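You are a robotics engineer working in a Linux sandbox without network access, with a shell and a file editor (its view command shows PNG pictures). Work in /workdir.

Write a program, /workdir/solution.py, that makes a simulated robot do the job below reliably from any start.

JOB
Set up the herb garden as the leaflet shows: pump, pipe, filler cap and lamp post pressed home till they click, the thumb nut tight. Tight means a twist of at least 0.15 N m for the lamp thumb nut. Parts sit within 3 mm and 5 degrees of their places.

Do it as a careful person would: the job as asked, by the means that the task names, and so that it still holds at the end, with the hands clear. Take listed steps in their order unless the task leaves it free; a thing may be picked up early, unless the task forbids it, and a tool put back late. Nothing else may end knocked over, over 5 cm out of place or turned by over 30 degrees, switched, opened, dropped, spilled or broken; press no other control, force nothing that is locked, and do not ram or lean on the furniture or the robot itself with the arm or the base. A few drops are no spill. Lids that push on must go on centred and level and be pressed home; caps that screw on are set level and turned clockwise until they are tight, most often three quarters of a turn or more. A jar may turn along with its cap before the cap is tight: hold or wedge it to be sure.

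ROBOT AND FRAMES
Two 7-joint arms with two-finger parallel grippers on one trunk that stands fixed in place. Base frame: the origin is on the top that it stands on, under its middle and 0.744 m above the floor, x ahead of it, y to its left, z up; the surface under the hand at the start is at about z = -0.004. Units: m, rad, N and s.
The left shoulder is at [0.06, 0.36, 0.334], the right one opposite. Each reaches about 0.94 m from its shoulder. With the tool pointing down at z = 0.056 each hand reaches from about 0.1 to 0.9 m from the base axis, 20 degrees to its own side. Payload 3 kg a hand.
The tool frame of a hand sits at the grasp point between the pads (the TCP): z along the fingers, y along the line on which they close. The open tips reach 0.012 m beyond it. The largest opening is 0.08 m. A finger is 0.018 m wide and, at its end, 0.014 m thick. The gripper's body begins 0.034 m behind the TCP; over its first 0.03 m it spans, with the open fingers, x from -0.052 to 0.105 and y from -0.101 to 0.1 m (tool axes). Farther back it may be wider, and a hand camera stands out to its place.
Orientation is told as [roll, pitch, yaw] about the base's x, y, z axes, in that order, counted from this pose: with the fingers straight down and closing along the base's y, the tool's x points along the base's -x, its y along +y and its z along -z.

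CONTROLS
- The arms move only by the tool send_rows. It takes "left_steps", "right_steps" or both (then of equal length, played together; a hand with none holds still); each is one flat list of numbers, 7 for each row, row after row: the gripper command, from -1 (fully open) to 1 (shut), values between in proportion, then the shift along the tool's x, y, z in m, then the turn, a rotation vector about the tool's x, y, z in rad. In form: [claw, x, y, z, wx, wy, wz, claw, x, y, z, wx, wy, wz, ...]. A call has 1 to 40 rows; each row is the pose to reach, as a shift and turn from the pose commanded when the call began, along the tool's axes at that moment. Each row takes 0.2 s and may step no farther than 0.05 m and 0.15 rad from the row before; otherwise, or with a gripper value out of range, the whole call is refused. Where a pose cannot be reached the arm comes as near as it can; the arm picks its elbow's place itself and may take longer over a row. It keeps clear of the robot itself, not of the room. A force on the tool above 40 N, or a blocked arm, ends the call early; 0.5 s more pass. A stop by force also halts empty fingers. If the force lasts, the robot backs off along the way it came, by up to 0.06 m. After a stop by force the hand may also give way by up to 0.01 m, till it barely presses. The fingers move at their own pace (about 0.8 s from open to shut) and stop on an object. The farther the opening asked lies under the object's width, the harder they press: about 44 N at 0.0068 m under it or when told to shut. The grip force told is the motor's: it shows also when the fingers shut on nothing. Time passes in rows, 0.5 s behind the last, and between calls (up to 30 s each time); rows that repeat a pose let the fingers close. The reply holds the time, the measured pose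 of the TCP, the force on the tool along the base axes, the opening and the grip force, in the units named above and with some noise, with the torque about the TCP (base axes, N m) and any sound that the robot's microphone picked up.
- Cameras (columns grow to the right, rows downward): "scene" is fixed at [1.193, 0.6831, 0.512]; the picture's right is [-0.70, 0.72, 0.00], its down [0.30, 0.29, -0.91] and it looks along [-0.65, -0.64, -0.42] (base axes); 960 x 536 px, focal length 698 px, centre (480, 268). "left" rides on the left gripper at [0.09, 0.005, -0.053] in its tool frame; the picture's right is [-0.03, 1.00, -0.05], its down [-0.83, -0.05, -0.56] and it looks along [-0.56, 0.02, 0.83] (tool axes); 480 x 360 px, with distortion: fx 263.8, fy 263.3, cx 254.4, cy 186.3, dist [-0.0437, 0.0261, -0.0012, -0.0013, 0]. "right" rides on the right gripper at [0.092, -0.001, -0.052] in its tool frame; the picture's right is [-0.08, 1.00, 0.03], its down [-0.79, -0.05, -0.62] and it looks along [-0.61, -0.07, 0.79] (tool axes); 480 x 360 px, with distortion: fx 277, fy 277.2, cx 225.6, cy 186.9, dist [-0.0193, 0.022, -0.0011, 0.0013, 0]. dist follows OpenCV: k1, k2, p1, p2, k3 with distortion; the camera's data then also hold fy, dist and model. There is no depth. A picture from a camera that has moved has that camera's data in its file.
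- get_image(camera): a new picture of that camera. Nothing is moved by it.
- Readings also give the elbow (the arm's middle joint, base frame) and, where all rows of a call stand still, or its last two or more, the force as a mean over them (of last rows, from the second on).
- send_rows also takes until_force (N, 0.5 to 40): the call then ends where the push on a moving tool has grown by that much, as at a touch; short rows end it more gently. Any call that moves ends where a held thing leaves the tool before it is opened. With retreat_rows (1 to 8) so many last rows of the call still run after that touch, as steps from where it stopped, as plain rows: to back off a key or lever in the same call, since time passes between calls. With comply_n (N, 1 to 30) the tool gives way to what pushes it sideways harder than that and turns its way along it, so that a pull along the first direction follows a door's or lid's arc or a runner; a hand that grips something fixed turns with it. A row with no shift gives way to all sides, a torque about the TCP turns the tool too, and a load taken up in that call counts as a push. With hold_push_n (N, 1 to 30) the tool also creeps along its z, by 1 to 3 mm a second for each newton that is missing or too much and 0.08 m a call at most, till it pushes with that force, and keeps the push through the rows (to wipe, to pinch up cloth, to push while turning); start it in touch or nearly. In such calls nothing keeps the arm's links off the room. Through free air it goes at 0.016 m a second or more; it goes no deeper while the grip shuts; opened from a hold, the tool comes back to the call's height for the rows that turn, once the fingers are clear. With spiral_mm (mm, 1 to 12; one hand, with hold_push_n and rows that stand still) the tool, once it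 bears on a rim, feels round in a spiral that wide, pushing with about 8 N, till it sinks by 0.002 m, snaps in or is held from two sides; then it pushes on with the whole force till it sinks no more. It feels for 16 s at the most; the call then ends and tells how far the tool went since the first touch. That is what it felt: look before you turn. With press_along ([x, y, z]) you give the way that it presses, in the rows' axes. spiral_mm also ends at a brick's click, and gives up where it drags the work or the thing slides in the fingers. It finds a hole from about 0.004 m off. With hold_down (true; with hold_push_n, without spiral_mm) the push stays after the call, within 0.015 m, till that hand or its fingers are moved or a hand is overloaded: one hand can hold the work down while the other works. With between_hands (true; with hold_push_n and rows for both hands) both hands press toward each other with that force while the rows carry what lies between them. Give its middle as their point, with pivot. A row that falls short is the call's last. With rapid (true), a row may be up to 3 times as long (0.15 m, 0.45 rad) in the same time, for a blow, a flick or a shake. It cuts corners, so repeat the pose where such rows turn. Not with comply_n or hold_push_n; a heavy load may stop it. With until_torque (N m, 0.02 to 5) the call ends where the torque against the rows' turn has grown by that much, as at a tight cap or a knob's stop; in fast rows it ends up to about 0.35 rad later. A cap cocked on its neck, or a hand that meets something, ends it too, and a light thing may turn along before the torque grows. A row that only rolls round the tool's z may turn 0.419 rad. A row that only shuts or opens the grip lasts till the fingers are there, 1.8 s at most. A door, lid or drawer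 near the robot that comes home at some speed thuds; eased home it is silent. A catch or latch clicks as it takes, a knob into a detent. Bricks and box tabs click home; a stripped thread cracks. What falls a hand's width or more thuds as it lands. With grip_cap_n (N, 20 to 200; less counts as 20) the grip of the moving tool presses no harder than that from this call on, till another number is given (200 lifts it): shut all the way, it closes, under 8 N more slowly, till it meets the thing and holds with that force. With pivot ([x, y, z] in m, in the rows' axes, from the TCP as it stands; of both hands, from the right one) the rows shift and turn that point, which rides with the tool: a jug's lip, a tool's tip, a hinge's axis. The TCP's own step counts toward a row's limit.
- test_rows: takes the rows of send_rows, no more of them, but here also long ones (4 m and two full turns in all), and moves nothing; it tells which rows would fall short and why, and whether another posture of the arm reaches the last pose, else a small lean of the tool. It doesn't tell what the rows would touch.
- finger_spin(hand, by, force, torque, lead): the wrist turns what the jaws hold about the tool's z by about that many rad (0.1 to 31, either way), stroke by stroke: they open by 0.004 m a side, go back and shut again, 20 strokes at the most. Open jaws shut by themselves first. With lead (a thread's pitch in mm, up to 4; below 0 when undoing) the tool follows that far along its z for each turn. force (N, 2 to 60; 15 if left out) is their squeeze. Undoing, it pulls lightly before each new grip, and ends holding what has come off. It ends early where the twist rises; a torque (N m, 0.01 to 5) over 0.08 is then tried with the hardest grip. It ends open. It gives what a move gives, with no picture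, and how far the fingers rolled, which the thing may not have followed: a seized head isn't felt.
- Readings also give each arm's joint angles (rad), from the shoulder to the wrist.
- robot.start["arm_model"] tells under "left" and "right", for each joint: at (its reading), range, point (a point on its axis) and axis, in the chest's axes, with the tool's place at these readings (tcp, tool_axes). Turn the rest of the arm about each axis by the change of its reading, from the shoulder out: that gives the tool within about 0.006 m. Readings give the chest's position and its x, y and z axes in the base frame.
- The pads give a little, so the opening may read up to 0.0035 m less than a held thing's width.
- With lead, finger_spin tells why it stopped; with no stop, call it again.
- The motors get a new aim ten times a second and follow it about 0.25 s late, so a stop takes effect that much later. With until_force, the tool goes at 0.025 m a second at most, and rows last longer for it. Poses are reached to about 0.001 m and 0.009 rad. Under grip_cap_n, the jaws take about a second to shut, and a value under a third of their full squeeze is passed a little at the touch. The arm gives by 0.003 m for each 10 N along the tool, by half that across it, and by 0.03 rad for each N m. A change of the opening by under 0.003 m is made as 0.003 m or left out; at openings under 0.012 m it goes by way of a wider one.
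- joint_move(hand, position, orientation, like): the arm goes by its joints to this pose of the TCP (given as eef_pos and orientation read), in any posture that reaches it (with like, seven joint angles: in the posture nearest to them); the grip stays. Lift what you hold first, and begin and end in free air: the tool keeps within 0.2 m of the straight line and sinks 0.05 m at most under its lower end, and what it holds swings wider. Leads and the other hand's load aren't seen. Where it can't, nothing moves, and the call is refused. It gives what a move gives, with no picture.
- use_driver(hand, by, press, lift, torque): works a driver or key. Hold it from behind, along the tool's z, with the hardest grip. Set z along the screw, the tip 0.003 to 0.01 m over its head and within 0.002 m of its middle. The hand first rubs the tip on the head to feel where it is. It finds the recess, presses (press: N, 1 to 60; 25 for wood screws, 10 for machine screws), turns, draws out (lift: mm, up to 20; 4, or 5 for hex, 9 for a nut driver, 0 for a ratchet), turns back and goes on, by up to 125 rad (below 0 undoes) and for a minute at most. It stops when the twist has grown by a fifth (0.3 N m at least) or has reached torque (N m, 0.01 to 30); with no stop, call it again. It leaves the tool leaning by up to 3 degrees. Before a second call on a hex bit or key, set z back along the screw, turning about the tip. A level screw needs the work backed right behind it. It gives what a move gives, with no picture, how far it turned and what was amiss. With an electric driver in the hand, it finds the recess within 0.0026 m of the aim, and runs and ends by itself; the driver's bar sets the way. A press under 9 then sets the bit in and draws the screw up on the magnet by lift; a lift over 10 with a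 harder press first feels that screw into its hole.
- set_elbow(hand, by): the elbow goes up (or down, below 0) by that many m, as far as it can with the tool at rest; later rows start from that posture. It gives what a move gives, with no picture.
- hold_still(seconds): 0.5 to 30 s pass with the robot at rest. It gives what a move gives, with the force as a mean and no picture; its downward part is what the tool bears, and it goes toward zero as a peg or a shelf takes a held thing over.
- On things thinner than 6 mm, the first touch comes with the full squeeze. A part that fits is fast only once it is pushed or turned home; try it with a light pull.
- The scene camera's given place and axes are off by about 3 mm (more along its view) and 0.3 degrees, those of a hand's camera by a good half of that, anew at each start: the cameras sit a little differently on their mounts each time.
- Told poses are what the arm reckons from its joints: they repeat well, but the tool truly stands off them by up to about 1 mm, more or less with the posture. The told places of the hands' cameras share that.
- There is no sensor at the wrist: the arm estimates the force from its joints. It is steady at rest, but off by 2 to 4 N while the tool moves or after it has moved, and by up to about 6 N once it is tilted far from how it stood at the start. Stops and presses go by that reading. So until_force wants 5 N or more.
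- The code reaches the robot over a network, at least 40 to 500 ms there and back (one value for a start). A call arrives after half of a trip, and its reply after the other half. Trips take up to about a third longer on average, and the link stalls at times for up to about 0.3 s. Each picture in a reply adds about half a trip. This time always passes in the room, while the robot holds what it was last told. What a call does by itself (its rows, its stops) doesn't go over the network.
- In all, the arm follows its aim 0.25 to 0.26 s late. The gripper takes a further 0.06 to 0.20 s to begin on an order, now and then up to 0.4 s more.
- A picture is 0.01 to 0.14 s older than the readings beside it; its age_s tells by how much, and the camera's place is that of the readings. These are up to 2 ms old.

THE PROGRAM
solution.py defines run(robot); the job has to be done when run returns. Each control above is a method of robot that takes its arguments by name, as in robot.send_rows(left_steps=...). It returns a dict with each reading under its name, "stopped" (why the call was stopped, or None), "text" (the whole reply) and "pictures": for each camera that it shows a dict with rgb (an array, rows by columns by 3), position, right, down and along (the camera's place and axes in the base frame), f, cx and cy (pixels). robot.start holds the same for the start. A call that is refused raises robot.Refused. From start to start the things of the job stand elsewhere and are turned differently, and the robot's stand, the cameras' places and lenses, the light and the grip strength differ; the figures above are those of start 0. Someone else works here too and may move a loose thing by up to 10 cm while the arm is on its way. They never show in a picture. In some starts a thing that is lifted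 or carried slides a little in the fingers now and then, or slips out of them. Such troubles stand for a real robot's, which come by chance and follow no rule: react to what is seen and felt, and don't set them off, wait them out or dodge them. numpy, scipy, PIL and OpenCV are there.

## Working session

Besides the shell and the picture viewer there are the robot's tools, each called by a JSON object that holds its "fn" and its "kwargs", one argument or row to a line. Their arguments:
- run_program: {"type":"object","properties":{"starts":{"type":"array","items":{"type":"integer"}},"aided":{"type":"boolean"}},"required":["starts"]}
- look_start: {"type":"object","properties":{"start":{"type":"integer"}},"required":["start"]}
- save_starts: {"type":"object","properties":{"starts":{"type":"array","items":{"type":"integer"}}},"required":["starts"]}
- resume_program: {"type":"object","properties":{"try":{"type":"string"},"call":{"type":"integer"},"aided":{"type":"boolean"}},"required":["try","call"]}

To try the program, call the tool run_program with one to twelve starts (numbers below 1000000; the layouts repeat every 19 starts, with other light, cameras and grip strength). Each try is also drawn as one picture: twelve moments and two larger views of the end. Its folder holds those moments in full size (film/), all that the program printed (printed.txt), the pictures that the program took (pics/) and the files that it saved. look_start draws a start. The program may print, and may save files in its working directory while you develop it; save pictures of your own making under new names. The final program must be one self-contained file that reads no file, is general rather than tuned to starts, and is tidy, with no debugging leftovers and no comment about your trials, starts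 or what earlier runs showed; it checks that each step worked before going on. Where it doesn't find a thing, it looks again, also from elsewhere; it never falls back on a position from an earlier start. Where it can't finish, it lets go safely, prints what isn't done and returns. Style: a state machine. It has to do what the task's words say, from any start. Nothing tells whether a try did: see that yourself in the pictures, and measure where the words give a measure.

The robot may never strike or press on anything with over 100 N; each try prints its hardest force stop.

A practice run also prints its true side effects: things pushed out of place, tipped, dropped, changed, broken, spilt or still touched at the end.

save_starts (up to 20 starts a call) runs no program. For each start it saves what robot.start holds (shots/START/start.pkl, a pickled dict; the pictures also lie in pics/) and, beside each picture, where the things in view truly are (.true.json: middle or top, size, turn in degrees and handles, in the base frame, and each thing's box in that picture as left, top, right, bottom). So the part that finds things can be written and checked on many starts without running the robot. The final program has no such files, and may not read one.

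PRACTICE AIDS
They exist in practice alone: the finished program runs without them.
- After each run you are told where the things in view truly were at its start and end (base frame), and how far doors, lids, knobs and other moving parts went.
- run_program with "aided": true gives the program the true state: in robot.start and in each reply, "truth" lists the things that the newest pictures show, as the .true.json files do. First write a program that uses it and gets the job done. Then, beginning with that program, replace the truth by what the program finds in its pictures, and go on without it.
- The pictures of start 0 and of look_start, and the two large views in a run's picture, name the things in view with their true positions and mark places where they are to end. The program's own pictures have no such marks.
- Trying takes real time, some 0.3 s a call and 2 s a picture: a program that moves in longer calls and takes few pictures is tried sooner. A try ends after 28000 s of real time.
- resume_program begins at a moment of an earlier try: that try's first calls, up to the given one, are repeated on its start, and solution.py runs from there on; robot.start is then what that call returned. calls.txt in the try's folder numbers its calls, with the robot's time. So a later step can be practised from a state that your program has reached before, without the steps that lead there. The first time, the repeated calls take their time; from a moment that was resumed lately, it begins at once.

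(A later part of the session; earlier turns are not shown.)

```bash
cd /workdir && cat src/e_arm.py src/f_grips.py
```

```text
# --------------------------------------------------------------------------
# One arm
# --------------------------------------------------------------------------

WIDE_OPEN = 0.08
TIPS = 12 * MM
AMPLE = 30 * MM
UPPER_ARM, FOREARM, WRIST_OFFSET, WRIST_TO_TOOL = 0.3266, 0.3928, 0.088, 0.21


class Trouble(Exception):
    """A step did not go as meant."""


def room(tool, opening, points, load=None, closing=False):
    """How far each piece of the hand, its load or the way of its closing fingers stays from the points."""
    half = opening / MM / 2
    inner = 0 if closing else half
    boxes = list(HAND_BOXES)
    for thick, end in ((15, TIPS / MM), (22, -6), (27, -15)):
        boxes += [((-10, inner, -36), (10, half + thick, end)), ((-10, -half - thick, -36), (10, -inner, end))]
    boxes = np.array(boxes) * MM
    if load:
        boxes = np.vstack([boxes, [[load.skin().min(0), load.skin().max(0)]]])
    local = tool.into(points[np.abs(points[:, :2] - tool.p[:2]).max(1) < 0.24]).astype(np.float32)
    gaps = np.full(len(boxes), AMPLE)
    for index, (low, high) in enumerate(boxes):
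        near = local[local[:, 2] < high[2] + AMPLE]
        gap = np.maximum(np.maximum(low - near, near - high), 0)
        if not load and high[2] == TIPS:
            gap[:, 2] *= 3  # the tips feel their way down, so they need less room below
        gaps[index] = math.sqrt((gap ** 2).sum(1).min(initial=AMPLE ** 2))
    return gaps


def eased(steps):
    """Shares of a way of so many full steps, with a gentle start and end."""
    count = int(steps) + 3
    speeds = np.minimum(np.minimum(np.arange(1, count + 1), np.arange(count, 0, -1)), 3)
    return np.cumsum(speeds) / speeds.sum()


class Arm:
    """Moves, grips and looks with one hand. Its load is a thing placed in the tool frame."""

    def __init__(self, robot, side):
        self.robot, self.side = robot, side
        self.sign = 1 if side == "left" else -1
        self.shoulder = np.array([0.06, 0.36 * self.sign, 0.334])
        self.home = Pose((0.44, 0.58 * self.sign, 0.31), downward(0))
        self.claw, self.load = -1.0, None
        self.snaps, self.clicks = 0, 0  # catches heard to take, and those less the ones heard to pop
        self.read(robot.start)
        self.aim, self.aim_trust = self.pose, 1
        self.mount = self.pose.inv() @ camera_pose(robot.start["pictures"][side])
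        self.mount_error, self.white = np.zeros(3), np.ones(3, np.float32)

    def read(self, reply):
        key = self.side + "_"
        axes = Rotation.from_euler("xyz", reply[key + "orientation"]).as_matrix() @ FINGERS_DOWN
        self.pose = Pose(reply[key + "eef_pos"], axes)
        self.width, self.squeeze = reply[key + "gripper_width"], reply[key + "grip_force"]
        self.force = np.array(reply[key + "contact_force"])
        heard = str(reply.get("heard"))
        self.snaps += heard.count("snap")
        self.clicks += heard.count("snap") - heard.count("pop")
        self.reading = reply
        return reply

    # Seeing

    def picture(self):
        return self.robot.get_image(camera=self.side)["pictures"][self.side]

    def view(self, picture):
        view = View(picture)
        tool = view.pose @ self.mount.inv()
        view.pose, view.white = tool @ self.mount.shifted(self.mount_error), self.white
        view.tool = tool
        view.blockers = [Thing("fingers", tool, 1, fingers_shape(self.width))]
        if self.load:
            view.blockers.append(self.load.at(tool @ self.load.pose))
        return view

    def look(self):
        return self.view(self.picture())

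    def calibrate(self, pictures):
        """Finds the camera's true place and its white from the open fingers in the pictures."""
        view = View({**pictures[0], "rgb": np.mean([picture["rgb"] for picture in pictures], 0)})
        view.pose = self.mount
        shape, fits = fingers_shape(WIDE_OPEN), []
        shape.solids = []
        for offset in sorted(itertools.product(np.linspace(-5, 5, 5) * MM, repeat=3), key=norm):
            fits.append(fit(Thing("fingers", Pose(offset), 1, shape), [view], [.003] * 3 + [0] * 4, 3 * MM))
            if len(fits) >= 7 and max(f.score for f in fits) > 0.72:
                break
        fingers = max(fits, key=lambda f: f.score)
        if fingers.score > 0.55:
            spots = fingers.out(np.vstack([points for _, points in shape.spots]))
            white = np.median(sample(view.rgb.astype(np.float32), view.project(spots)[None])[0], 0)
            self.mount_error, self.white = -fingers.pose.p, white / white.mean()

    # Reach

    def polar(self, tool):
        """Bearing, radius, height, lean (two numbers) and the wrist's twist from its middle."""
        x, y, _ = tool.p - self.shoulder
        bearing = math.atan2(y, x)
        axes = rot(-EZ * bearing) @ tool.R
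        lean = between(-EZ, axes[:, 2])
        twist = wrap(Pose(R=lean.T @ axes).yaw + self.sign * math.pi / 4)
        return np.r_[bearing, math.hypot(x, y), tool.p[2], rotvec(lean)[:2], twist]

    def from_polar(self, polar):
        bearing, radius, height, lean_x, lean_y, twist = polar
        turn = rot(EZ * bearing)
        place = self.shoulder * (1, 1, 0) + turn @ (radius, 0, height)
        return Pose(place, turn @ rot((lean_x, lean_y, 0)) @ downward(twist - self.sign * math.pi / 4))

    def forearm(self, tool):
        """The forearm with the elbow up: z from the wrist to the elbow, y to the side where it bulges."""
        flange, along = tool.back(WRIST_TO_TOOL).p, tool.R[:, 2]
        hinge = unit(np.cross(along, (flange - self.shoulder) * (1, 1, 0)))
        wrist = flange - WRIST_OFFSET * np.cross(hinge, along)
        stretch, inward = norm(self.shoulder - wrist), unit(self.shoulder - wrist)
        rise = math.acos(min((FOREARM ** 2 + stretch ** 2 - UPPER_ARM ** 2) / (2 * FOREARM * stretch), 1))
        side = unit(np.cross(EZ, inward))
        upward = rot(-side * rise) @ inward
        return Pose(wrist, np.c_[np.cross(side, upward), side, upward])

    def forearm_room(self, tool, points):
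        forearm = self.forearm(tool)
        x, y, z = forearm.into(points[points[:, 2] > forearm.p[2] - 0.1]).T
        radial, sideways = np.hypot(x, np.minimum(z, 0)) - 0.065, np.maximum(y - 0.135, -0.065 - y)
        return np.hypot(np.maximum(radial, 0), np.maximum(sideways, 0)).min(initial=AMPLE)

    def strain(self, tool, obstacles):
        """The cost of a pose that is near the arm's limits, near the other arm or tight for the forearm."""
        stretch, twist = norm(self.forearm(tool).p - self.shoulder), abs(self.polar(tool)[5])
        across, gap = -self.sign * tool.p[1], self.forearm_room(tool, obstacles)
        if not 0.16 < stretch < 0.712 or twist > 2.8 or across > 0.32 or gap < 5 * MM:
            return math.inf
        return (6 * ramp(stretch, 0.24, 0.16) ** 2 + 4 * ramp(stretch, 0.66, 0.712) ** 2
                + 3 * ramp(twist, 2.3, 2.8) ** 2 + 0.1 * twist + 2 * max(stretch - 0.4, 0)
                + 10 * ramp(across, 0.12, 0.32) + 10 * ramp(gap, AMPLE, 0))

    def reaches(self, *poses):
        start, end = self.polar(self.aim), self.polar(poses[0])
        way = [self.from_polar(start + share * (end - start)) for share in np.linspace(0.2, 1, 5)]
        reply = self.robot.test_rows(**self.rows(way + list(poses[1:])))
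        return "every row is in reach" in reply["text"]

    # Moving

    def rows(self, poses):
        numbers, turn = [], np.zeros(3)
        for pose in poses:
            step = self.aim.inv() @ pose
            short = rotvec(step.R)
            turn = min((short, short - 2 * math.pi * unit(short)), key=lambda way: norm(way - turn))
            numbers += [float(number) for number in (self.claw, *step.p, *turn)]
        return {self.side + "_steps": numbers}

    def send(self, poses, **options):
        """Plays rows and keeps track of the commanded pose, from which the next ones count."""
        reply = self.read(self.robot.send_rows(**self.rows(poses), **options))
        if reply["stopped"] or "hold_push_n" in options or norm(poses[-1].p - self.pose.p) > 3 * MM:
            self.aim, self.aim_trust = self.pose, 0
        elif poses[-1] is not self.aim:
            self.aim_trust = min(self.aim_trust + 1, 4)
            self.aim = poses[-1].towards(self.pose, 0 if "until_force" in options else 1 / self.aim_trust)
        if self.load and (self.width < 3 * MM or self.squeeze < 0.5):
            kind, self.load = self.load.kind, None
            raise Trouble(f"the {kind} has slipped out")
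        return reply

    def follow(self, poses):
        """Moves through free air."""
        for first in range(0, len(poses), 40):
            part = poses[first:first + 40]
            stopped = self.send(part, rapid=True)["stopped"]
            if stopped or norm(self.pose.p - part[-1].p) > 0.012:
                raise Trouble(f"the {self.side} hand fell short: {stopped or 'out of reach'}")

    def move(self, goal):
        """Goes straight to a pose."""
        steps = max(norm(goal.p - self.aim.p) / 0.04, self.aim.angle_to(goal) / 0.15)
        self.follow([self.aim.towards(goal, share) for share in eased(steps)])

    def rise(self, height):
        self.move(self.aim.shifted(EZ * height))

    def travel(self, goal, obstacles):
        """Goes up, across at a height that is clear of the obstacles, and down to a pose."""
        self.lift_elbow()
        start, end = self.polar(self.aim), self.polar(goal)
        up, over = start.copy(), end.copy()
        for height in max(start[2], end[2]) + np.arange(0, 0.4, 0.015):
            up[2] = over[2] = height
            way = map(self.from_polar, np.linspace(up, over, 2 * int(self.length(up, over)) + 2))
            if all(min(*room(tool, self.width, obstacles, self.load), self.forearm_room(tool, obstacles)) > 0.02
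                   for tool in way):
                break
        legs = [(a, b) for a, b in ((start, up), (up, over), (over, end)) if self.length(a, b) > 0.01]
        self.follow([self.from_polar(a + share * (b - a)) for a, b in legs
                     for share in eased(self.length(a, b))] or [goal])

    def lift_elbow(self):
        highest = self.forearm(self.pose).out(EZ * FOREARM)[2]
        sag = float(highest - self.reading[self.side + "_elbow"][2])
        if sag > 0.03 and self.pose.R[2, 2] < -0.95:
            self.read(self.robot.set_elbow(hand=self.side, by=sag))
            self.aim_trust = 0

    def length(self, a, b):
        """The rows that it takes from one polar pose to another."""
        change = b - a
        way = norm((change[0] * max(a[1], b[1]), change[1], change[2]))
        turn = norm((change[3], change[4], change[0] + change[5]))
        return max(way / 0.08, turn / 0.3) * (1.4 if self.load else 1)

    def feel(self, goal, step=4 * MM, force=6):
        """Goes straight toward a pose and tells whether it touched something on the way."""
        count = min(int(norm(goal.p - self.aim.p) / step) + 1, 40)
        way = [self.aim.towards(goal, (row + 1) / count) for row in range(count)]
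        stopped = self.send(way, until_force=force)["stopped"]
        if stopped and "force" not in stopped:
            raise Trouble(f"the {self.side} hand was stopped: {stopped}")
        return bool(stopped)

    def press(self, force):
        """Pushes straight down with a force, and eases off again."""
        self.feel(self.pose.shifted(-EZ * (force / 2 + 10) * MM), 1 * MM, force)

    def spiral(self, force):
        """Feels round for the seat while pushing down."""
        down = [float(number) for number in -self.pose.R[2]]
        self.send([self.aim] * 5, hold_push_n=force, spiral_mm=4, press_along=down)
        self.relax()

    def relax(self):
        """Makes the measured pose the commanded one."""
        place, turn, joints = (self.reading[f"{self.side}_{key}"] for key in ("eef_pos", "orientation", "joint angles"))
        self.aim, self.aim_trust = self.pose, 4
        try:
            self.read(self.robot.joint_move(hand=self.side, position=place, orientation=turn, like=joints))
        except self.robot.Refused:
            self.aim_trust = 0

    # Gripping

    def set_opening(self, opening):
        """Takes effect with the next move."""
        self.claw = 1 - 2 * min(opening, WIDE_OPEN) / WIDE_OPEN

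    def shut(self, force, opening=0.0):
        self.set_opening(opening)
        self.send([self.aim] * 2, grip_cap_n=force)

    def screw(self, angle, torque):
        """Turns what is between the fingers, and tells whether the torque was reached."""
        self.load = None
        reply = self.read(self.robot.finger_spin(hand=self.side, by=angle, torque=torque,
                                                 lead=math.copysign(THREAD_PITCH, angle)))
        self.set_opening(self.width)
        self.relax()
        return "torque asked" in (reply["stopped"] or "")

    def let_go(self, extra=9 * MM):
        self.set_opening(self.width + extra)
        self.load = None
        self.send([self.aim] * 2)


# --------------------------------------------------------------------------
# Grips
# --------------------------------------------------------------------------

Grip = collections.namedtuple("Grip", "pose width style cost")
Choice = collections.namedtuple("Choice", "cost arm grip tool opening use")

# From above: where the fingertips come (x, y, z), and the width across x and across y.
# None: it cannot be taken that way. A single width: it is round there.
TOP_HOLDS = {
    "pump": ((0, 0, PUMP_TOP + 0.3), 9.2), "pipe": ((0, 0, 29), 11.6),
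    "deck": ((0, 17.3, 10), (None, 9.5)), "pot": ((0, 0, 43), 37.8),
    "plug": ((0, 0, 48.5), 25.8), "dome": ((0, 0, 17), 47.2),
    "cap": ((0, 0, 11.5), 34.2), "gauge": ((0, 0, 62.5), 24.4),
    "post": ((0, 0, SHOULDER + 1), (14.3, 12.2)), "lamp": ((0, -30, 3), (24.4, None)),
    "nut": ((0, 0, 3), 27.6),
}

# From the side: the heights at which the fingers may close, the best first, with the widths there.
SIDE_HOLDS = {
    "pump": [(17, (44.8, 36.8))],
    "pipe": [(6, 19.2), (30, 11.6)],
    "post": [(z, (22.4, 16.3)) for z in (90, 110, 70, 130, 50, 143, 30, 10, 158)] + [(178, (14.3, 12.2))],
}

PITCHES = (0, 0.25, -0.25, 0.5, -0.5)
GENTLE, FIRM = 20, 200
SQUEEZE = collections.defaultdict(lambda: FIRM, pot=GENTLE, dome=GENTLE, gauge=GENTLE)
SPONGE_PINCH = 7 * MM
# How much the fingers open to let go. The sponge can cling to a pad till its pot strips it off.
RELEASE = collections.defaultdict(lambda: 6.5 * MM, plug=28 * MM)


def spins(width):
    """The turns about a part's z that the fingers may have, each with the width then."""
    if np.isscalar(width):
        return [(angle, width) for angle in np.arange(24) * math.pi / 12]
    return [(k * math.pi / 2, width[1 - k % 2]) for k in range(4) if width[1 - k % 2]]


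def top_grips(part, pitches):
    tips, widths = TOP_HOLDS[part.kind]
    for (spin, width), pitch in itertools.product(spins(widths), pitches):
        if part.kind == "lamp" and math.sin(spin) > 0:
            continue  # its bar would blind the camera
        lift = TIPS * math.cos(pitch) + 9 * MM * abs(math.sin(pitch))
        place = np.array(tips) * part.size * MM + EZ * lift
        yield Grip(Pose(place, downward(spin, pitch)), width * part.size * MM, "top", 8 * abs(pitch))


def side_grips(part, pitches):
    """Grips on a lying part. With the camera toward its foot, the other hand can take its top."""
    scale, down = part.size * MM, -part.pose.R[2]
    across = unit(np.cross(EZ, down))
    for rank, (height, widths) in enumerate(SIDE_HOLDS.get(part.kind, ())):
        closing, width, flat = across, widths, not np.isscalar(widths)
        if flat:
            closing, width = across.round(), widths[np.abs(across).argmax()]
        free_top = TOP_HOLDS[part.kind][0][2] - height > 20
        for sign, pitch in itertools.product((1, -1), pitches):
            for pose, cost in depths(part, EZ * height * scale, sign * closing, pitch, -4 * MM * flat):
                yield Grip(pose, width * scale, "side" if sign > 0 and free_top else "other", cost + rank / 2)
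    length = part.shape.bounds[1, 2] * scale
    if length < 0.066:
        for sign, aside, pitch in itertools.product((1, -1), (0, -4 * MM, 4 * MM, -7 * MM, 7 * MM), pitches):
            for pose, cost in depths(part, EZ * length / 2 + aside * across, sign * EZ, pitch, -2 * MM):
                yield Grip(pose, length, "other", cost + 3 + abs(aside) / MM)


def depths(part, centre, closing, pitch, least):
    """A grip at several depths, with their costs. The tips come at least so far under its centre."""
    camera = unit(np.cross(closing, -part.pose.R[2]))
    centred = Pose(centre, np.c_[camera, closing, np.cross(camera, closing)] @ rot(EY * pitch))
    tips = TIPS * math.cos(pitch) + 9 * MM * abs(math.sin(pitch))
    least += 6 * MM * abs(pitch)
    deepest = min(part.pose.out(centre)[2] - part.foot - 1 * MM, tips)
    for under in np.arange(deepest, least, -max(1 * MM, (deepest - least) / 10)):
        yield (centred.shifted(part.pose.R[2] * (tips - under)),
               8 * abs(pitch) + 20 * ramp(under - least, 8 * MM, 0) ** 2)


def lowest_of_hand(tool):
    boxes = np.array(HAND_BOXES) * MM * tool.R[2]
    return tool.p[2] + boxes.min(1).sum(1).min()


def crowding(tool, opening, obstacles, closing=False):
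    """The cost of a pose that leaves the hand little room."""
    gaps = room(tool, opening, obstacles, closing=closing)
    if gaps.min() < 0.5 * MM or gaps[:len(HAND_BOXES)].min() < 2 * MM:
        return math.inf
    return 5 * (ramp(gaps, 8 * MM, 0) ** 2).sum()


def seated_poses(kind, seat):
    """All poses in which a part looks the same in its seat."""
    period = SYMMETRY.get(kind, math.pi / 12)
    return [seat @ Pose(R=rot(EZ * angle)) for angle in np.arange(0, 6.2, period)]
```

```bash
cd /workdir && cat src/a_geometry.py src/b_shapes.py
```

```text
"""Sets up the herb garden with two arms, in the order of its leaflet.

The parts are found by fitting 3-D edge models to the pictures of the hand
cameras. A state machine then takes each part through: find, pick, stand it
upright (by passing it to the other hand), fit, check.
"""
import collections
import enum
import functools
import itertools
import math

import cv2
import numpy as np
from scipy import fft
from scipy.spatial import cKDTree
from scipy.spatial.transform import Rotation

MM = 0.001
EX, EY, EZ = np.eye(3)
FINGERS_DOWN = np.diag([-1.0, 1.0, -1.0])
SIDES = ("left", "right")


# --------------------------------------------------------------------------
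# Geometry
# --------------------------------------------------------------------------

def norm(v):
    return float(np.linalg.norm(v))


def unit(v):
    return v / np.maximum(np.linalg.norm(v, axis=-1, keepdims=True), 1e-12)


def wrap(angle, period=2 * math.pi):
    return (angle + period / 2) % period - period / 2


def rot(vector):
    return cv2.Rodrigues(np.array(vector, float))[0]


def rotvec(matrix):
    return Rotation.from_matrix(matrix).as_rotvec()


def between(a, b):
    """The shortest rotation that takes direction a to direction b."""
    axis = np.cross(a, b)
    return rot(unit(axis) * math.atan2(norm(axis), np.dot(a, b)))


def downward(yaw, pitch=0.0):
    """Tool axes with the fingers down; pitch swings the camera toward the vertical."""
    return rot(EZ * yaw) @ rot(EY * pitch) @ FINGERS_DOWN


def ramp(x, zero, one):
    return np.clip((x - zero) / (one - zero), 0.0, 1.0)


class Pose:
    """A rigid placement: position p and axes R."""

    def __init__(self, p=(0, 0, 0), R=np.eye(3)):
        self.p, self.R = np.array(p, float), np.array(R, float)

    def __matmul__(self, other):
        return Pose(self.R @ other.p + self.p, self.R @ other.R)

    def inv(self):
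        return Pose(-self.R.T @ self.p, self.R.T)

    def out(self, points):
        return np.asarray(points) @ self.R.T + self.p

    def into(self, points):
        return (np.asarray(points) - self.p) @ self.R

    def shifted(self, by):
        return Pose(self.p + by, self.R)

    def back(self, distance):
        """Drawn back along its own z axis."""
        return self.shifted(-distance * self.R[:, 2])

    def turned(self, R, about):
        return Pose(R @ (self.p - about) + about, R @ self.R)

    def towards(self, other, share):
        return Pose(self.p + share * (other.p - self.p),
                    self.R @ rot(share * rotvec(self.R.T @ other.R)))

    def angle_to(self, other):
        return math.acos(np.clip((np.trace(self.R.T @ other.R) - 1) / 2, -1, 1))

    @property
    def yaw(self):
        return math.atan2(-self.R[0, 1], self.R[1, 1])

    @property
    def tilt(self):
        return math.acos(np.clip(self.R[2, 2], -1, 1))


class Shape:
    """The model of a part, in mm at nominal size: edges, convex solids and colour spots."""

    def __init__(self):
        self.points = np.zeros((0, 3))
        self.tangents = np.zeros((0, 3))
        self.skin = np.zeros((0, 3))
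        self.cones, self.blocks, self.solids, self.spots = [], [], [], []
        self.tip = math.inf  # edges above this height tell its ends apart

    def _edge(self, points, tangents):
        self.points = np.vstack([self.points, points])
        self.tangents = np.vstack([self.tangents, tangents])

    def line(self, a, b):
        a, b = np.array(a, float), np.array(b, float)
        n = int(np.clip(norm(b - a) / 2.0, 2, 40))
        share = (np.arange(n) + 1.0) / (n + 1)
        self._edge(a + share[:, None] * (b - a), np.tile(unit(b - a), (n, 1)))

    def rect(self, x, y, hx, hy, z):
        corners = [(x + i * hx, y + j * hy, z) for i, j in ((-1, -1), (1, -1), (1, 1), (-1, 1))]
        for a, b in zip(corners, corners[1:] + corners[:1]):
            self.line(a, b)

    def ring(self, r, z, x=0.0, y=0.0):
        spokes = circle(int(np.clip(3 * r, 14, 44)))
        self._edge(r * spokes + (x, y, z), np.cross(EZ, spokes))

    def box(self, x, y, hx, hy, z0, z1, edges="top foot sides", rounding=0.0):
        inset = 0.3 * rounding
        ex, ey = hx - inset, hy - inset
        if "top" in edges:
            self.rect(x, y, ex, ey, z1 - inset)
        if "foot" in edges:
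            self.rect(x, y, ex, ey, z0 + inset)
        if "sides" in edges:
            for i, j in itertools.product((-1, 1), repeat=2):
                self.line((x + i * ex, y + j * ey, z0), (x + i * ex, y + j * ey, z1))
        low, high = np.array([x - hx, y - hy, z0]), np.array([x + hx, y + hy, z1])
        if "outline" in edges:
            self.blocks.append(((low + high) / 2, (high - low) / 2 - rounding, rounding))
        self.solids.append((np.vstack([np.eye(3), -np.eye(3)]), np.r_[high, -low] - inset))
        spacing = max(3.5, norm(high - low) / 60)
        axes = [np.linspace(a, b, int((b - a) / spacing) + 2) for a, b in zip(low, high)]
        grid = np.stack(np.meshgrid(*axes), -1).reshape(-1, 3)
        self.skin = np.vstack([self.skin, grid[((grid == low) | (grid == high)).any(1)]])

    def cone(self, r0, z0, r1, z1, edges="top foot sides"):
        if "top" in edges:
            self.ring(r1, z1)
        if "foot" in edges:
            self.ring(r0, z0)
        if "sides" in edges:
            self.cones.append((r0, z0, r1, z1))
        slope = (r1 - r0) / (z1 - z0)
        normals = circle(16) / math.cos(math.pi / 16) - slope * EZ
        self.solids.append((np.vstack([normals, EZ, -EZ]),
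                            np.r_[np.full(16, r0 - slope * z0), z1, -z0]))
        rings = [(r0 + slope * (z - z0), z) for z in np.linspace(z0, z1, int((z1 - z0) / 4) + 2)]
        rings.append((r1 / 2, z1))
        self.skin = np.vstack([self.skin] + [r * circle(int(2 * r) + 4) + z * EZ for r, z in rings])

    def paint(self, colour, points):
        self.spots.append((colour, np.array(points, float)))

    def bounds(self):
        return np.array([self.skin.min(0), self.skin.max(0)])

    def outline(self, eye):
        """Edge points and their tangents, with the round sides as seen from the eye."""
        points, tangents = [self.points], [self.tangents]
        reach, bearing = math.hypot(eye[0], eye[1]), math.atan2(eye[1], eye[0])
        for r0, z0, r1, z1 in self.cones:
            at_eye = r0 + (r1 - r0) * (eye[2] - z0) / (z1 - z0)
            if abs(at_eye) >= reach:
                continue
            n = int(np.clip((z1 - z0) / 2.0, 2, 16))
            share = (np.arange(n)[:, None] + 0.5) / n
            for sign in (-1, 1):
                angle = bearing + sign * math.acos(at_eye / reach)
                spoke = np.array([math.cos(angle), math.sin(angle), 0.0])
                a, b = r0 * spoke + z0 * EZ, r1 * spoke + z1 * EZ
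                points.append(a + share * (b - a))
                tangents.append(np.tile(unit(b - a), (n, 1)))
        for (centre, half, rounding), axis in itertools.product(self.blocks, range(3)):
            along = np.eye(3)[axis]
            for signs in itertools.product((-1, 1), repeat=2):
                corner = np.insert(signs, axis, 0)
                outward = unit(np.cross(along, centre + corner * half - eye))
                outward *= np.sign(outward @ corner)
                if (outward * corner).min() >= 0:
                    run = np.linspace(-1, 1, 18)[:, None] * half * along
                    points.append(centre + corner * half + rounding * outward + run)
                    tangents.append(np.tile(along, (18, 1)))
        return np.vstack(points), np.vstack(tangents)

    def hides(self, eye, points, grow):
        """Which points lie behind the solids, each grown by so many mm."""
        hidden = np.zeros(len(points), bool)
        rays = points - eye
        for normals, offsets in self.solids:
            gap = offsets + grow - normals @ eye
            rate = rays @ normals.T
            rate[rate == 0] = 1e-9
            hit = gap / rate
            enter = np.where(rate < 0, hit, 0.0).max(1)
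            leave = np.where(rate > 0, hit, 1.0).min(1)
            hidden |= np.maximum(enter, 0.0) < np.minimum(leave, 1.0)
        return hidden


def circle(n):
    angles = np.arange(n) * 2 * math.pi / n
    return np.c_[np.cos(angles), np.sin(angles), np.zeros(n)]


def patch(xs, ys, zs):
    return list(itertools.product(xs, ys, zs))


class Thing:
    """A shape at a pose; size is its scale against the nominal model."""

    def __init__(self, kind, pose, size, shape=None):
        self.kind, self.pose, self.size = kind, pose, size
        self.shape = shape or SHAPES[kind]
        self.score, self.fitted, self.doubted = 0.0, False, False

    def at(self, pose):
        return Thing(self.kind, pose, self.size, self.shape)

    def out(self, points):
        return self.pose.out(np.asarray(points, float) * (MM * self.size))

    def into(self, points):
        return self.pose.into(points) / (MM * self.size)

    def skin(self):
        return self.out(self.shape.skin)

    @property
    def middle(self):
        return self.out(self.shape.bounds.mean(0))

    @property
    def foot(self):
        return self.skin()[:, 2].min()

    def hides(self, eye, points, grow):
        eye, points = self.into(eye), self.into(points)
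        low, high = self.shape.bounds
        to_middle = (low + high) / 2 - eye
        passing = to_middle @ to_middle - (unit(points - eye) @ to_middle).max() ** 2
        if passing > (norm(high - low) / 2 + grow) ** 2:
            return np.zeros(len(points), bool)
        return self.shape.hides(eye, points, grow)


# --------------------------------------------------------------------------
# The kit and the hand (mm at nominal size; z is up when a part is fitted)
# --------------------------------------------------------------------------

# Hue (centre, spread) in degrees, then the ranges of saturation and value.
COLOURS = {
    "green": ((118, 42), (0.25, 1), (0.15, 9)),
    "blue": ((212, 28), (0.30, 1), (0.25, 9)),
    "yellow": ((56, 14), (0.16, 1), (0.75, 9)),
    "red": ((357, 16), (0.42, 1), (0.48, 9)),
    "brown": ((18, 30), (0.20, 1), (0.08, 0.70)),
    "wood": ((30, 16), (0.30, 1), (0.55, 9)),
    "black": ((0, 180), (0, 1), (0, 0.36)),
    "dark": ((0, 180), (0, 0.35), (0, 0.52)),
    "white": ((0, 180), (0, 0.20), (0.62, 9)),
}

POT_HOLES = [(k * 63.1, -22.3) for k in (-1.5, -0.5, 0.5, 1.5)]
GAUGE_HOLE, PIPE_HOLE, CAP_HOLE = (-106.9, 32.6), (-56.0, 31.6), (96.7, 31.5)
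SOCKET = (0.0, 79.4)
RIM, LEDGE, FLOOR, SOCKET_FLOOR, DECK_THICK = 80.2, 70.6, 7.6, 45.1, 5.3
PUMP_TOP, SHOULDER, TENON_TOP, STUD_TOP, COLLAR = 40.6, 166.5, 186.6, 199.0, 21.4
THREAD_PITCH = 1.25

# Palm, camera and wrist in the tool frame, by their low and high corners.
HAND_BOXES = [((-33, -104, -300), (33, 104, -34)), ((-56, -30, -300), (128, 30, -30)),
              ((-70, -70, -300), (70, 70, -110))]


def tank_shape():
    s = Shape()
    s.rect(0, 0, 140.4, 64.2, RIM)
    s.box(0, 0, 140.4, 64.2, 0, FLOOR, "")
    s.box(*PIPE_HOLE, 25, 21, FLOOR, 15, "")
    s.line((-18.4, 94.6, RIM), (18.4, 94.6, RIM))
    for sign in (-1, 1):
        s.box(sign * 137.4, 0, 3, 64.2, 0, RIM, "")
        s.box(0, sign * 61.2, 140.4, 3, 0, RIM, "")
        s.box(sign * 16, SOCKET[1], 2.4, 15.2, 12, RIM, "")
        s.line((sign * 18.4, 64.2, RIM), (sign * 18.4, 94.6, RIM))
        s.paint("white", patch((-120, -60, 0, 60, 120), [sign * 62], [RIM]))
    s.box(0, 92.2, 18.4, 2.4, 12, RIM, "")
    s.rect(*SOCKET, 11.5, 8.5, RIM - 2.5)
    s.paint("white", patch((-16, 16), (72, 82, 92), [RIM]))
    return s


def deck_shape():
    s = Shape()
    s.box(0, 0, 133.4, 57.0, 0, DECK_THICK, "top")
    s.box(0, 17.3, 18.3, 4.1, DECK_THICK, 28.5, "", 2)
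    for hole in POT_HOLES:
        s.ring(19.7, DECK_THICK, *hole)
    for radius, hole in ((9.2, GAUGE_HOLE), (8.4, PIPE_HOLE), (13.3, CAP_HOLE)):
        s.ring(radius, DECK_THICK, *hole)
    s.paint("green", patch((-126, -80, -30, 30, 65, 126), (-50, 5, 50), [DECK_THICK]))
    return s


def lamp_shape():
    s = Shape()
    s.box(0, 0, 17.3, 16.3, 0, COLLAR)
    s.rect(0, 0, 7.4, 6.4, COLLAR)
    s.box(0, -47, 12.2, 31, 0, 17.3, "")
    for x in (-12.1, 12.1):
        s.line((x, -18, 17.3), (x, -77, 17.3))
    s.box(0, -101.4, 106.9, 23.6, 0, 17.2, "top", 3)
    s.ring(5.8, 17.2, 0, -101.9)
    s.paint("white", patch((-95, -60, -25, 25, 60, 95), (-115, -88), [17.2]))
    s.paint("white", patch((-6, 6), (-25, -45, -65), [17.3]))
    return s


def post_shape():
    s = Shape()
    s.box(0, 0, 11.2, 8.15, 0, SHOULDER)
    s.box(0, 0, 7.15, 6.1, SHOULDER, TENON_TOP - 0.5, "top sides")
    s.cone(2.5, TENON_TOP, 2.5, STUD_TOP, "sides")
    heights = (6, 40, 80, 120, 160)
    s.paint("white", patch((-4, 4), (-8.15, 8.15), heights) + patch((-11.2, 11.2), [0], heights)
            + patch([0], (-6.1, 6.1), (172, 180)))
    s.tip = SHOULDER - 1
    return s


def pump_shape():
    s = Shape()
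    s.box(0, 0, 22.4, 18.4, 0, PUMP_TOP, "outline", 3)
    s.cone(4.6, PUMP_TOP, 4.6, 50.0, "top sides")
    s.paint("dark", patch((-15, 15), (-11, 11), (0, PUMP_TOP))
            + patch((-15, 15), (-18.4, 18.4), (8, 32)) + patch((-22.4, 22.4), (-11, 11), (8, 32)))
    s.tip = PUMP_TOP
    return s


def leaflet_shape():
    """The leaflet leans back toward +y from its lower edge, over a foot plate."""
    s = Shape()
    half, depth, height, foot = 210.0, 152.0, 265.0, 195.0
    corners = [(-half, 0, 1), (half, 0, 1), (half, depth, height), (-half, depth, height)]
    for a, b in zip(corners, corners[1:] + corners[:1]):
        s.line(a, b)
    across, shares = np.linspace(-half, half, 43), np.linspace(0, 1, 32)
    s.skin = np.array([(x, depth * k, height * k) for x in across for k in shares]
                      + patch((-half, half), foot * shares, [5.0]))
    s.solids.append((np.array([EX, -EX, EY, -EZ, unit(np.array([0, -height, depth]))]),
                     np.array([half, half, depth, 0, 0])))
    s.paint("white", [(x, depth * 0.03, height * 0.03) for x in across[1:-1:2]])
    return s


def round_shape(cones, paints, rings=()):
    """A turned part; each paint is a colour with the (radius, height) of its spots."""
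    s = Shape()
    for cone in cones:
        s.cone(*cone)
    for ring in rings:
        s.ring(*ring)
    for colour, places in paints:
        s.paint(colour, np.vstack([r * circle(8) + z * EZ for r, z in places]))
    return s


def fingers_shape(opening):
    """Both fingers in the tool frame, with the edges that the hand's camera sees."""
    s = Shape()
    half = opening / MM / 2
    lines = [((8.75, 9.05, 9.85), (8.75, 9.3, -5.15)), ((8.75, 8.7, -5.3), (-8.75, 8.25, -5.25)),
             ((-8.75, 8.25, -5.25), (-8.75, 0.15, -4.75)), ((8.75, 9.05, 9.85), (8.75, -1.25, 9.55)),
             ((8.75, 14.3, 9.1), (8.75, 14.6, -5.3)), ((8.75, 15.85, -5.45), (9.5, 21.75, -15.5))]
    for sign in (-1, 1):
        for ends in lines:
            s.line(*[(x, sign * (half + y), z) for x, y, z in ends])
        s.box(0, sign * (half + 7.2), 9, 7.4, -5.5, 11, "")
        s.box(0, sign * (half + 14), 10, 6.5, -14, -5.5, "")
        s.box(0, sign * (half + 19), 10.5, 7.5, -36, -14, "")
        s.box(0, sign * (half + 8), 10.5, 8, -36, -27, "")
        s.paint("white", patch([8.75], [sign * (half + 11.8)], (-2, 0, 2, 4, 6)))
    return s


def hand_shape():
    s = Shape()
    for (x0, y0, z0), (x1, y1, z1) in HAND_BOXES:
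        s.box((x0 + x1) / 2, (y0 + y1) / 2, (x1 - x0) / 2, (y1 - y0) / 2, z0, z1, "")
    return s


SHAPES = {
    "tank": tank_shape(),
    "hand": hand_shape(),
    "leaflet": leaflet_shape(),
    "deck": deck_shape(),
    "lamp": lamp_shape(),
    "post": post_shape(),
    "pump": pump_shape(),
    "pipe": round_shape(
        [(9.6, 0, 9.6, 14.2), (9.6, 14.2, 5.8, 18, ""), (5.8, 18, 5.8, 44.6, "sides"),
         (5.8, 44.6, 4.2, 46.8, "top")],
        [("blue", [(9.6, 7), (5.8, 26), (5.8, 38), (2, 46.8)])]),
    "pot": round_shape(
        [(15.5, 0, 18.8, 39.4, "foot sides"), (24.9, 39.4, 24.9, 41.6, "top foot"),
         (18.9, 41.6, 18.9, 50, "")],
        [("black", [(17.2, 20), (22, 41.6), (12, 50)])], [(16.3, 50)]),
    "plug": round_shape(
        [(11.5, 0, 13.0, 59.6)], [("brown", [(11.9, 15), (12.7, 45), (8.5, 59.6)])], [(3.6, 59.6)]),
    "dome": round_shape(
        [(23.6, 0, 23.6, 32, "top sides"), (23.6, 32, 19, 36.8, "")],
        [("white", [(8, 36.8), (16, 36.8)])]),
    "cap": round_shape(
        [(11.5, 0, 13, 3, "foot"), (13, 3, 13, 9, "sides"), (17.1, 9, 17.1, 20.4)], [("yellow", [(5, 20.4), (12, 20.4)])]),
    "gauge": round_shape(
        [(8.6, 0, 8.6, 56, "foot sides"), (12.2, 56, 12.2, 72), (12.2, 72, 10.2, 74.3, "")],
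        [("red", [(6, 74.3), (12.2, 65)])]),
    "nut": round_shape(
        [(10, 0, 10, 2.7, ""), (13.8, 2.7, 13.8, 15.4)], [("green", [(4, 15.4), (10, 15.4)])]),
    "stand": round_shape([(17.3, 0, 17.3, 30.4)], [("wood", [(13.3, 30.4)])], [(9.3, 30.4)]),
}

# How far a part can turn about its z before it looks the same (0: it is round).
SYMMETRY = {"tank": 2 * math.pi, "deck": 2 * math.pi, "lamp": 2 * math.pi, "leaflet": 2 * math.pi,
            "post": math.pi, "pump": math.pi}

UPRIGHT = np.eye(3)
ON_BACK = rot(EX * math.pi / 2)
ON_EDGE = ON_BACK @ rot(EZ * math.pi / 2)
RESTS = {"post": [ON_BACK, ON_EDGE], "pump": [UPRIGHT, ON_BACK, ON_EDGE],
         "pipe": [UPRIGHT, rot(EX * 1.69)]}
```

```bash
cd /workdir && cat dev/hooks.py dev/rv.py dev/build.sh dev/sum.sh dev/tr.sh dev/log.sh dev/ed.py; diff <(sed -n '/def measure_host/,/^def run/p' runs/027_start38/solution.py) <(sed -n '/def measure_host/,/^def run/p' src/g_job.py)
```

```text
# ======================= development hooks (not in the final file) =======================
import sys as _sys, types as _types, pickle as _pickle, os as _os, time as _time, json as _json, traceback as _tb
_G=globals()
class _P(_pickle.Pickler):
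    def persistent_id(s,o):
        if isinstance(o,_Robot): return ('robot',)
        if isinstance(o,Shape):
            for k,v in SHAPES.items():
                if v is o: return ('shape',k)
        if isinstance(o,Step): return ('step',o.kind)
        if isinstance(o,State): return ('state',o.value)
        if isinstance(o,type) and _G.get(o.__name__) is o: return ('cls',o.__name__)
class _U(_pickle.Unpickler):
    def persistent_load(s,i):
        return {'robot':lambda:s.robot,'shape':lambda:SHAPES[i[1]],'step':lambda:[t for t in STEPS if t.kind==i[1]][0],'state':lambda:State(i[1]),'cls':lambda:_G[i[1]]}[i[0]]()
_L=[None,0]
def _log(*a):
    if _L[0]: print(*a,file=_L[0],flush=True)
def _f(v,k=1,d=1): return '('+','.join(f'{x*k:.{d}f}' for x in v)+')'
class _Robot:
    def __init__(s,r): s._r=r; s.start=r.start; s.Refused=r.Refused; s.n=0; s.clock=r.start.get('clock',0); s.truth=None
    def __getattr__(s,name):
        fn=getattr(s._r,name)
        def call(**kw):
            s.n+=1; r=fn(**kw); s.clock=r.get('clock',s.clock); s.truth=r.get('truth',s.truth)
            if name=='get_image':
                _log(f'  {s.n} look',kw['camera'])
                if 'truth' in r: print(_json.dumps([s.n,r['truth']],default=str),file=open('truth.jsonl','a'))
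                return r
            side=kw.get('hand') or ('left' if 'left_steps' in kw else 'right')
            opt={k:v for k,v in kw.items() if not k.endswith('steps') and k not in('rapid','press_along','hand','position','orientation','like')}
            extra=[l for l in r['text'].split('\n') if not l.startswith(('clock','left_','right_','chest','left joints','right joints','truth','stops so far'))]
            if name=='test_rows':
                if 'every row' not in r['text']: _log(f'  {s.n} test',r['text'][:160])
                return r
            _log(f"  {s.n} t{s.clock:.0f} {side[0].upper()}{'' if name=='send_rows' else name} n{len(kw.get(side+'_steps',[]))//7} {opt or ''} p{_f(r[side+'_eef_pos'],1e3)} F{_f(r[side+'_contact_force'],1,0)} w{r[side+'_gripper_width']*1e3:.1f} g{r[side+'_grip_force']:.2g}",*(['>>']+extra if extra else []))
            return r
        return call
def _overlay(thing,views,others,name):
    ims=[]
    for v in views[-2:]:
        im=cv2.resize(v.rgb,None,fx=2,fy=2,interpolation=cv2.INTER_CUBIC)
        for q in v.edges_of(thing,others)[1]: cv2.circle(im,tuple(np.round(((q+.5)*2-.5)*4).astype(int).tolist()),4,(255,0,255),-1,cv2.LINE_AA,2)
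        cv2.putText(im,f'{name} {thing.score:.2f}',(5,25),0,.8,(0,255,0),2); ims.append(im)
    cv2.imwrite(f'ov/{name}.jpg',ims[-1][...,::-1])
def _hook(robot):
    fit0=fit
    def fit_(thing,views,spread,reach=6*MM,others=(),holder=None,**kw):
        r=fit0(thing,views,spread,reach,others,holder,**kw)
        st=[f.name for f in _tb.extract_stack()]
        if not {'search','measure','calibrate','doubt','likeliest_rest'}&set(st) and not (st[-2]=='measure_load' and reach>7*MM and r.score<_L[1]+.12):
            if reach<7*MM: _L[1]=r.score
            fr=holder or Pose(thing.pose.p if thing.fitted else thing.middle); ch=r.pose@thing.pose.inv()
            _log(f'    fit {st[-2]} {thing.kind} s{r.score:.2f} d{_f((ch.out(fr.p)-fr.p)@fr.R,1e3)} a{_f(rotvec(ch.R)@fr.R,57.3)} -> p{_f(r.pose.p,1e3)} tilt{r.pose.tilt*57.3:.1f}')
            _overlay(r,views,others,f'{robot.n:04d}_{thing.kind}'+('b' if reach>7*MM else ''))
        return r
    _G['fit']=fit_
def run(robot):
    robot=_Robot(robot); _L[0]=open('log.txt','w'); _os.makedirs('ov',exist_ok=True); _os.makedirs('st',exist_ok=True); _hook(robot)
    cfg=_json.load(open('/workdir/dev/cfg.json'))
    if robot.clock>0:
        u=_U(open(cfg['resume'],'rb')); u.robot=robot; job=u.load(); robot.n=int(_os.path.basename(cfg['resume'])[:4])
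        for a in job.arms: a.__dict__.setdefault('snaps',0); a.__dict__.setdefault('clicks',0); a.read({**robot.start,'heard':None})
        job.__dict__.setdefault('failures',[]); job.__dict__.setdefault('cleared',[])
        near=lambda st,p:min(st.places,key=lambda q:norm(np.subtract(p,q)[:2]))
        job.todo=[(st,near(st,p)) for st,p in job.todo]
        if job.place is not None: job.place=near(job.step,job.place)
    else: job=Job(robot)
    t0=_time.time()
    for s in State:
        if hasattr(job,s.value):
            def wrap_(s=s,fn=getattr(Job,s.value)):
                def go(job):
                    kind=job.step.kind if job.todo else '-'
                    if s is State.CHOOSE and kind==cfg.get('stop'): return State.END
                    if s is State.RECOVER and cfg.get('halt'):
                        cfg['halt']-=1
                        if not cfg['halt']: return State.END
                    _P(open(f'st/{robot.n:04d}_{s.value}_{kind}.pkl','wb')).dump(job)
                    _log(f'{s.value.upper()} {kind} call {robot.n} t{robot.clock:.0f} wall{_time.time()-t0:.0f}')
                    if s is State.GRASP:
                        c=job.choice; tool=job.part.pose@c.grip.pose; _log(f'    choice {c.arm.side} cost{c.cost:.1f} {c.use.value} w{c.grip.width*1e3:.1f} open{c.opening*1e3:.0f} gc{c.grip.cost:.1f} tool{_f(tool.p,1e3)} polar{_f(c.arm.polar(tool),1,2)}')
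                    if s is State.INSERT: _log(f'    seated{_f(job.seated.p,1e3)} polar{_f(job.arm.polar(job.seated),1,2)} seat{_f(job.seat(job.place).p,1e3)}')
                    try: nxt=fn(job)
                    except (Trouble,robot.Refused) as e: _log('!! TROUBLE',e); raise
                    if s is State.SURVEY: _log(f'    size {job.bench.size:.3f} table {job.bench.table*1e3:.1f} missing {dict(job.bench.missing())}',*[_f(a.mount_error,1e3) for a in job.arms])
                    return nxt
                return go
            setattr(Job,s.value,wrap_())
    job.run()
    _P(open(f'st/{robot.n:04d}_end.pkl','wb')).dump(job)
# helpers: load job state + views of a run
import sys,glob,json,os; sys.path.insert(0,'/workdir')
src=''.join(open(f).read() for f in sorted(glob.glob('/workdir/src/*.py')))+open('/workdir/dev/hooks.py').read()
exec(compile(src,'sol','exec'),globals())
exec(open('/workdir/dev/env.py').read().split("np.set_printoptions",1)[1].split('\n',1)[1],globals())
from PIL import Image
np.set_printoptions(precision=2,suppress=True,linewidth=160)
def job(run,pat):
    u=_U(open(sorted(glob.glob(f'/workdir/runs/{run}/st/{pat}*'))[0],'rb')); u.robot=None; return u.load()
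def pics(run):
    calls=[l.split() for l in open(f'/workdir/runs/{run}/log.txt') if ' look ' in l]
    fs=[f for f in sorted(glob.glob(f'/workdir/runs/{run}/pics/*.png'),key=lambda f:int(os.path.basename(f).split('_')[0])) if 'scene' not in f][-len(calls):]
    return {int(c[0]):(c[2],f) for c,f in zip(calls,fs)}
def view(run,n,j,width=None):
    side,f=pics(run)[n]; arm=j.arms[side=='right']; arm.load=None
    if width: arm.width=width*MM
    return arm.view(loadpic(f))
def ov(run,name,size=(600,450)): return cv2.resize(np.array(Image.open(sorted(glob.glob(f'/workdir/runs/{run}/ov/{name}*'))[-1])),size,interpolation=cv2.INTER_AREA)
def pic(run,n,size=(480,360)):
    P=pics(run); return cv2.resize(np.array(Image.open(P[min(k for k in P if k>=n)][1]).convert('RGB')),size)
def film(run,k=-1,box=None): return np.array(Image.open(sorted(glob.glob(f'/workdir/runs/{run}/film/*.png'))[k]).convert('RGB').crop(box))
#!/bin/bash
# usage: dev/build.sh '{"stop":"pot","halt":1,"resume":"..."}'  |  dev/build.sh final
cd /workdir
if [ "$1" = final ]; then cat src/*.py > solution.py; else echo "${1:-{\}}" > dev/cfg.json; cat src/*.py dev/hooks.py > solution.py; fi
python3 -c "import solution" && wc -l solution.py; rm -rf __pycache__
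#!/bin/bash
# dev/sum.sh 025 : one block per try
for d in /workdir/runs/$1_start*; do f=$d/log.txt; echo "== $(basename $d) $(grep -E '^[A-Z]' $f | tail -1) | spirals $(grep -c spiral_mm $f) aside $(grep -c ^SET_ASIDE $f) elbow $(grep -c set_elbow $f) snaps $(grep -c 'heard: snap' $f)"; awk '/^[A-Z]/{st=$1" "$2" "$4} /^!!/{print "   ",st,$0} /heard: [^s]/{print "   ",st,$0} /missing \{./{print "   ",st,$0}' $f | cut -c1-200 | head -${2:-8}; done
#!/bin/bash
# dev/tr.sh RUN n lines : the lines before the n-th trouble
/workdir/dev/log.sh $1 '^' | grep -m${2:-1} -B${3:-10} '^!!' | tail -$((${3:-10}+1)) | cut -c1-200
#!/bin/bash
# dev/log.sh RUN from-regex [to-regex]
awk -v a="$2" -v b="${3:-ZZZZ}" '$0~a{on=1} on&&$0~b{exit} on' /workdir/runs/$1/log.txt | grep -v ' look ' | sed -e 's/; the commanded pose.*//' -e 's/the force on the tool changed by as much as was asked/touch/' -e "s/'//g" -e 's/ (\(left\|right\) hand)//' -e 's/the \(left\|right\) tool went since the first touch/went/' -e 's/-0\.0\([,)]\)/0\1/g' -e 's/\([(,]\)0\.0\([,)]\)/\10\2/g' -e 's/\([(,]\)0\.0\([,)]\)/\10\2/g' -e 's/ tilt0.0//' -e 's/measure_//' -e 's/until_force/uf/'
import glob
def rep(name,a,b,n=1):
    f=glob.glob(f'/workdir/src/{name}*.py')[0] if '/' not in name else name; s=open(f).read()
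    assert s.count(a)>=1 and (n!=1 or s.count(a)==1),(f,s.count(a),a[:80])
    open(f,'w').write(s.replace(a,b))
def between(name,a,b,new):
    f=glob.glob(f'/workdir/src/{name}*.py')[0] if '/' not in name else name; s=open(f).read()
    i=s.index(a); j=s.index(b,i+1) if b else len(s)
    open(f,'w').write(s[:i]+new+s[j:])
2c2
<         """Finds the tank with all that is fitted to it, and then the one thing that takes the part."""
---
>         """Finds the garden as a whole by its plainest piece, and then the thing that takes the part."""
4a5
>         plainest = (bench.all("deck", True) or [tank])[0]
7,21c8,19
<             riders = bench.all("deck", True) or bench.all("pump", True)
<             fits = []
<             for reach in (2 * MM, 5 * MM):
<                 if not fits or fits[0].score < 0.78:
<                     fits.append(fit(tank, views, [.003, .003, .0005, 0, 0, .02, 0], reach,
<                                     bench.besides(tank), riders=riders))
<             seen = max(fits, key=lambda thing: thing.score)
<             if not believed("deck", seen.score):
<                 raise Trouble("the tank is not where it was")
<             bench.move(tank, seen.pose)
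<         if host is not tank:
<             seen = fit(host, views, [.001, .001, 0, lean, lean, .01, 0], (4 if lean else 2) * MM, bench.besides(host))
<             if not believed(host.kind, seen.score):
<                 raise Trouble(f"the {host.kind} is not where it was")
<             bench.move(host, seen.pose)
---
>             seen = self.locate(plainest, views, [.003, .003, .0005, 0, 0, .02, 0], (2 * MM, 5 * MM))
>             bench.move(tank, seen @ plainest.pose.inv() @ tank.pose)
>         if host is not plainest:
>             reaches = (2 * MM, 5 * MM) if lean else (2 * MM,)
>             host.pose = self.locate(host, views, [.001, .001, 0, lean, lean, .01, 0], reaches)
> 
>     def locate(self, thing, views, spread, reaches):
>         seen = max((fit(thing, views, spread, reach, self.bench.besides(thing)) for reach in reaches),
>                    key=lambda seen: seen.score)
>         if not believed(thing.kind, seen.score):
>             raise Trouble(f"the {thing.kind} is not where it was")
>         return seen.pose
```

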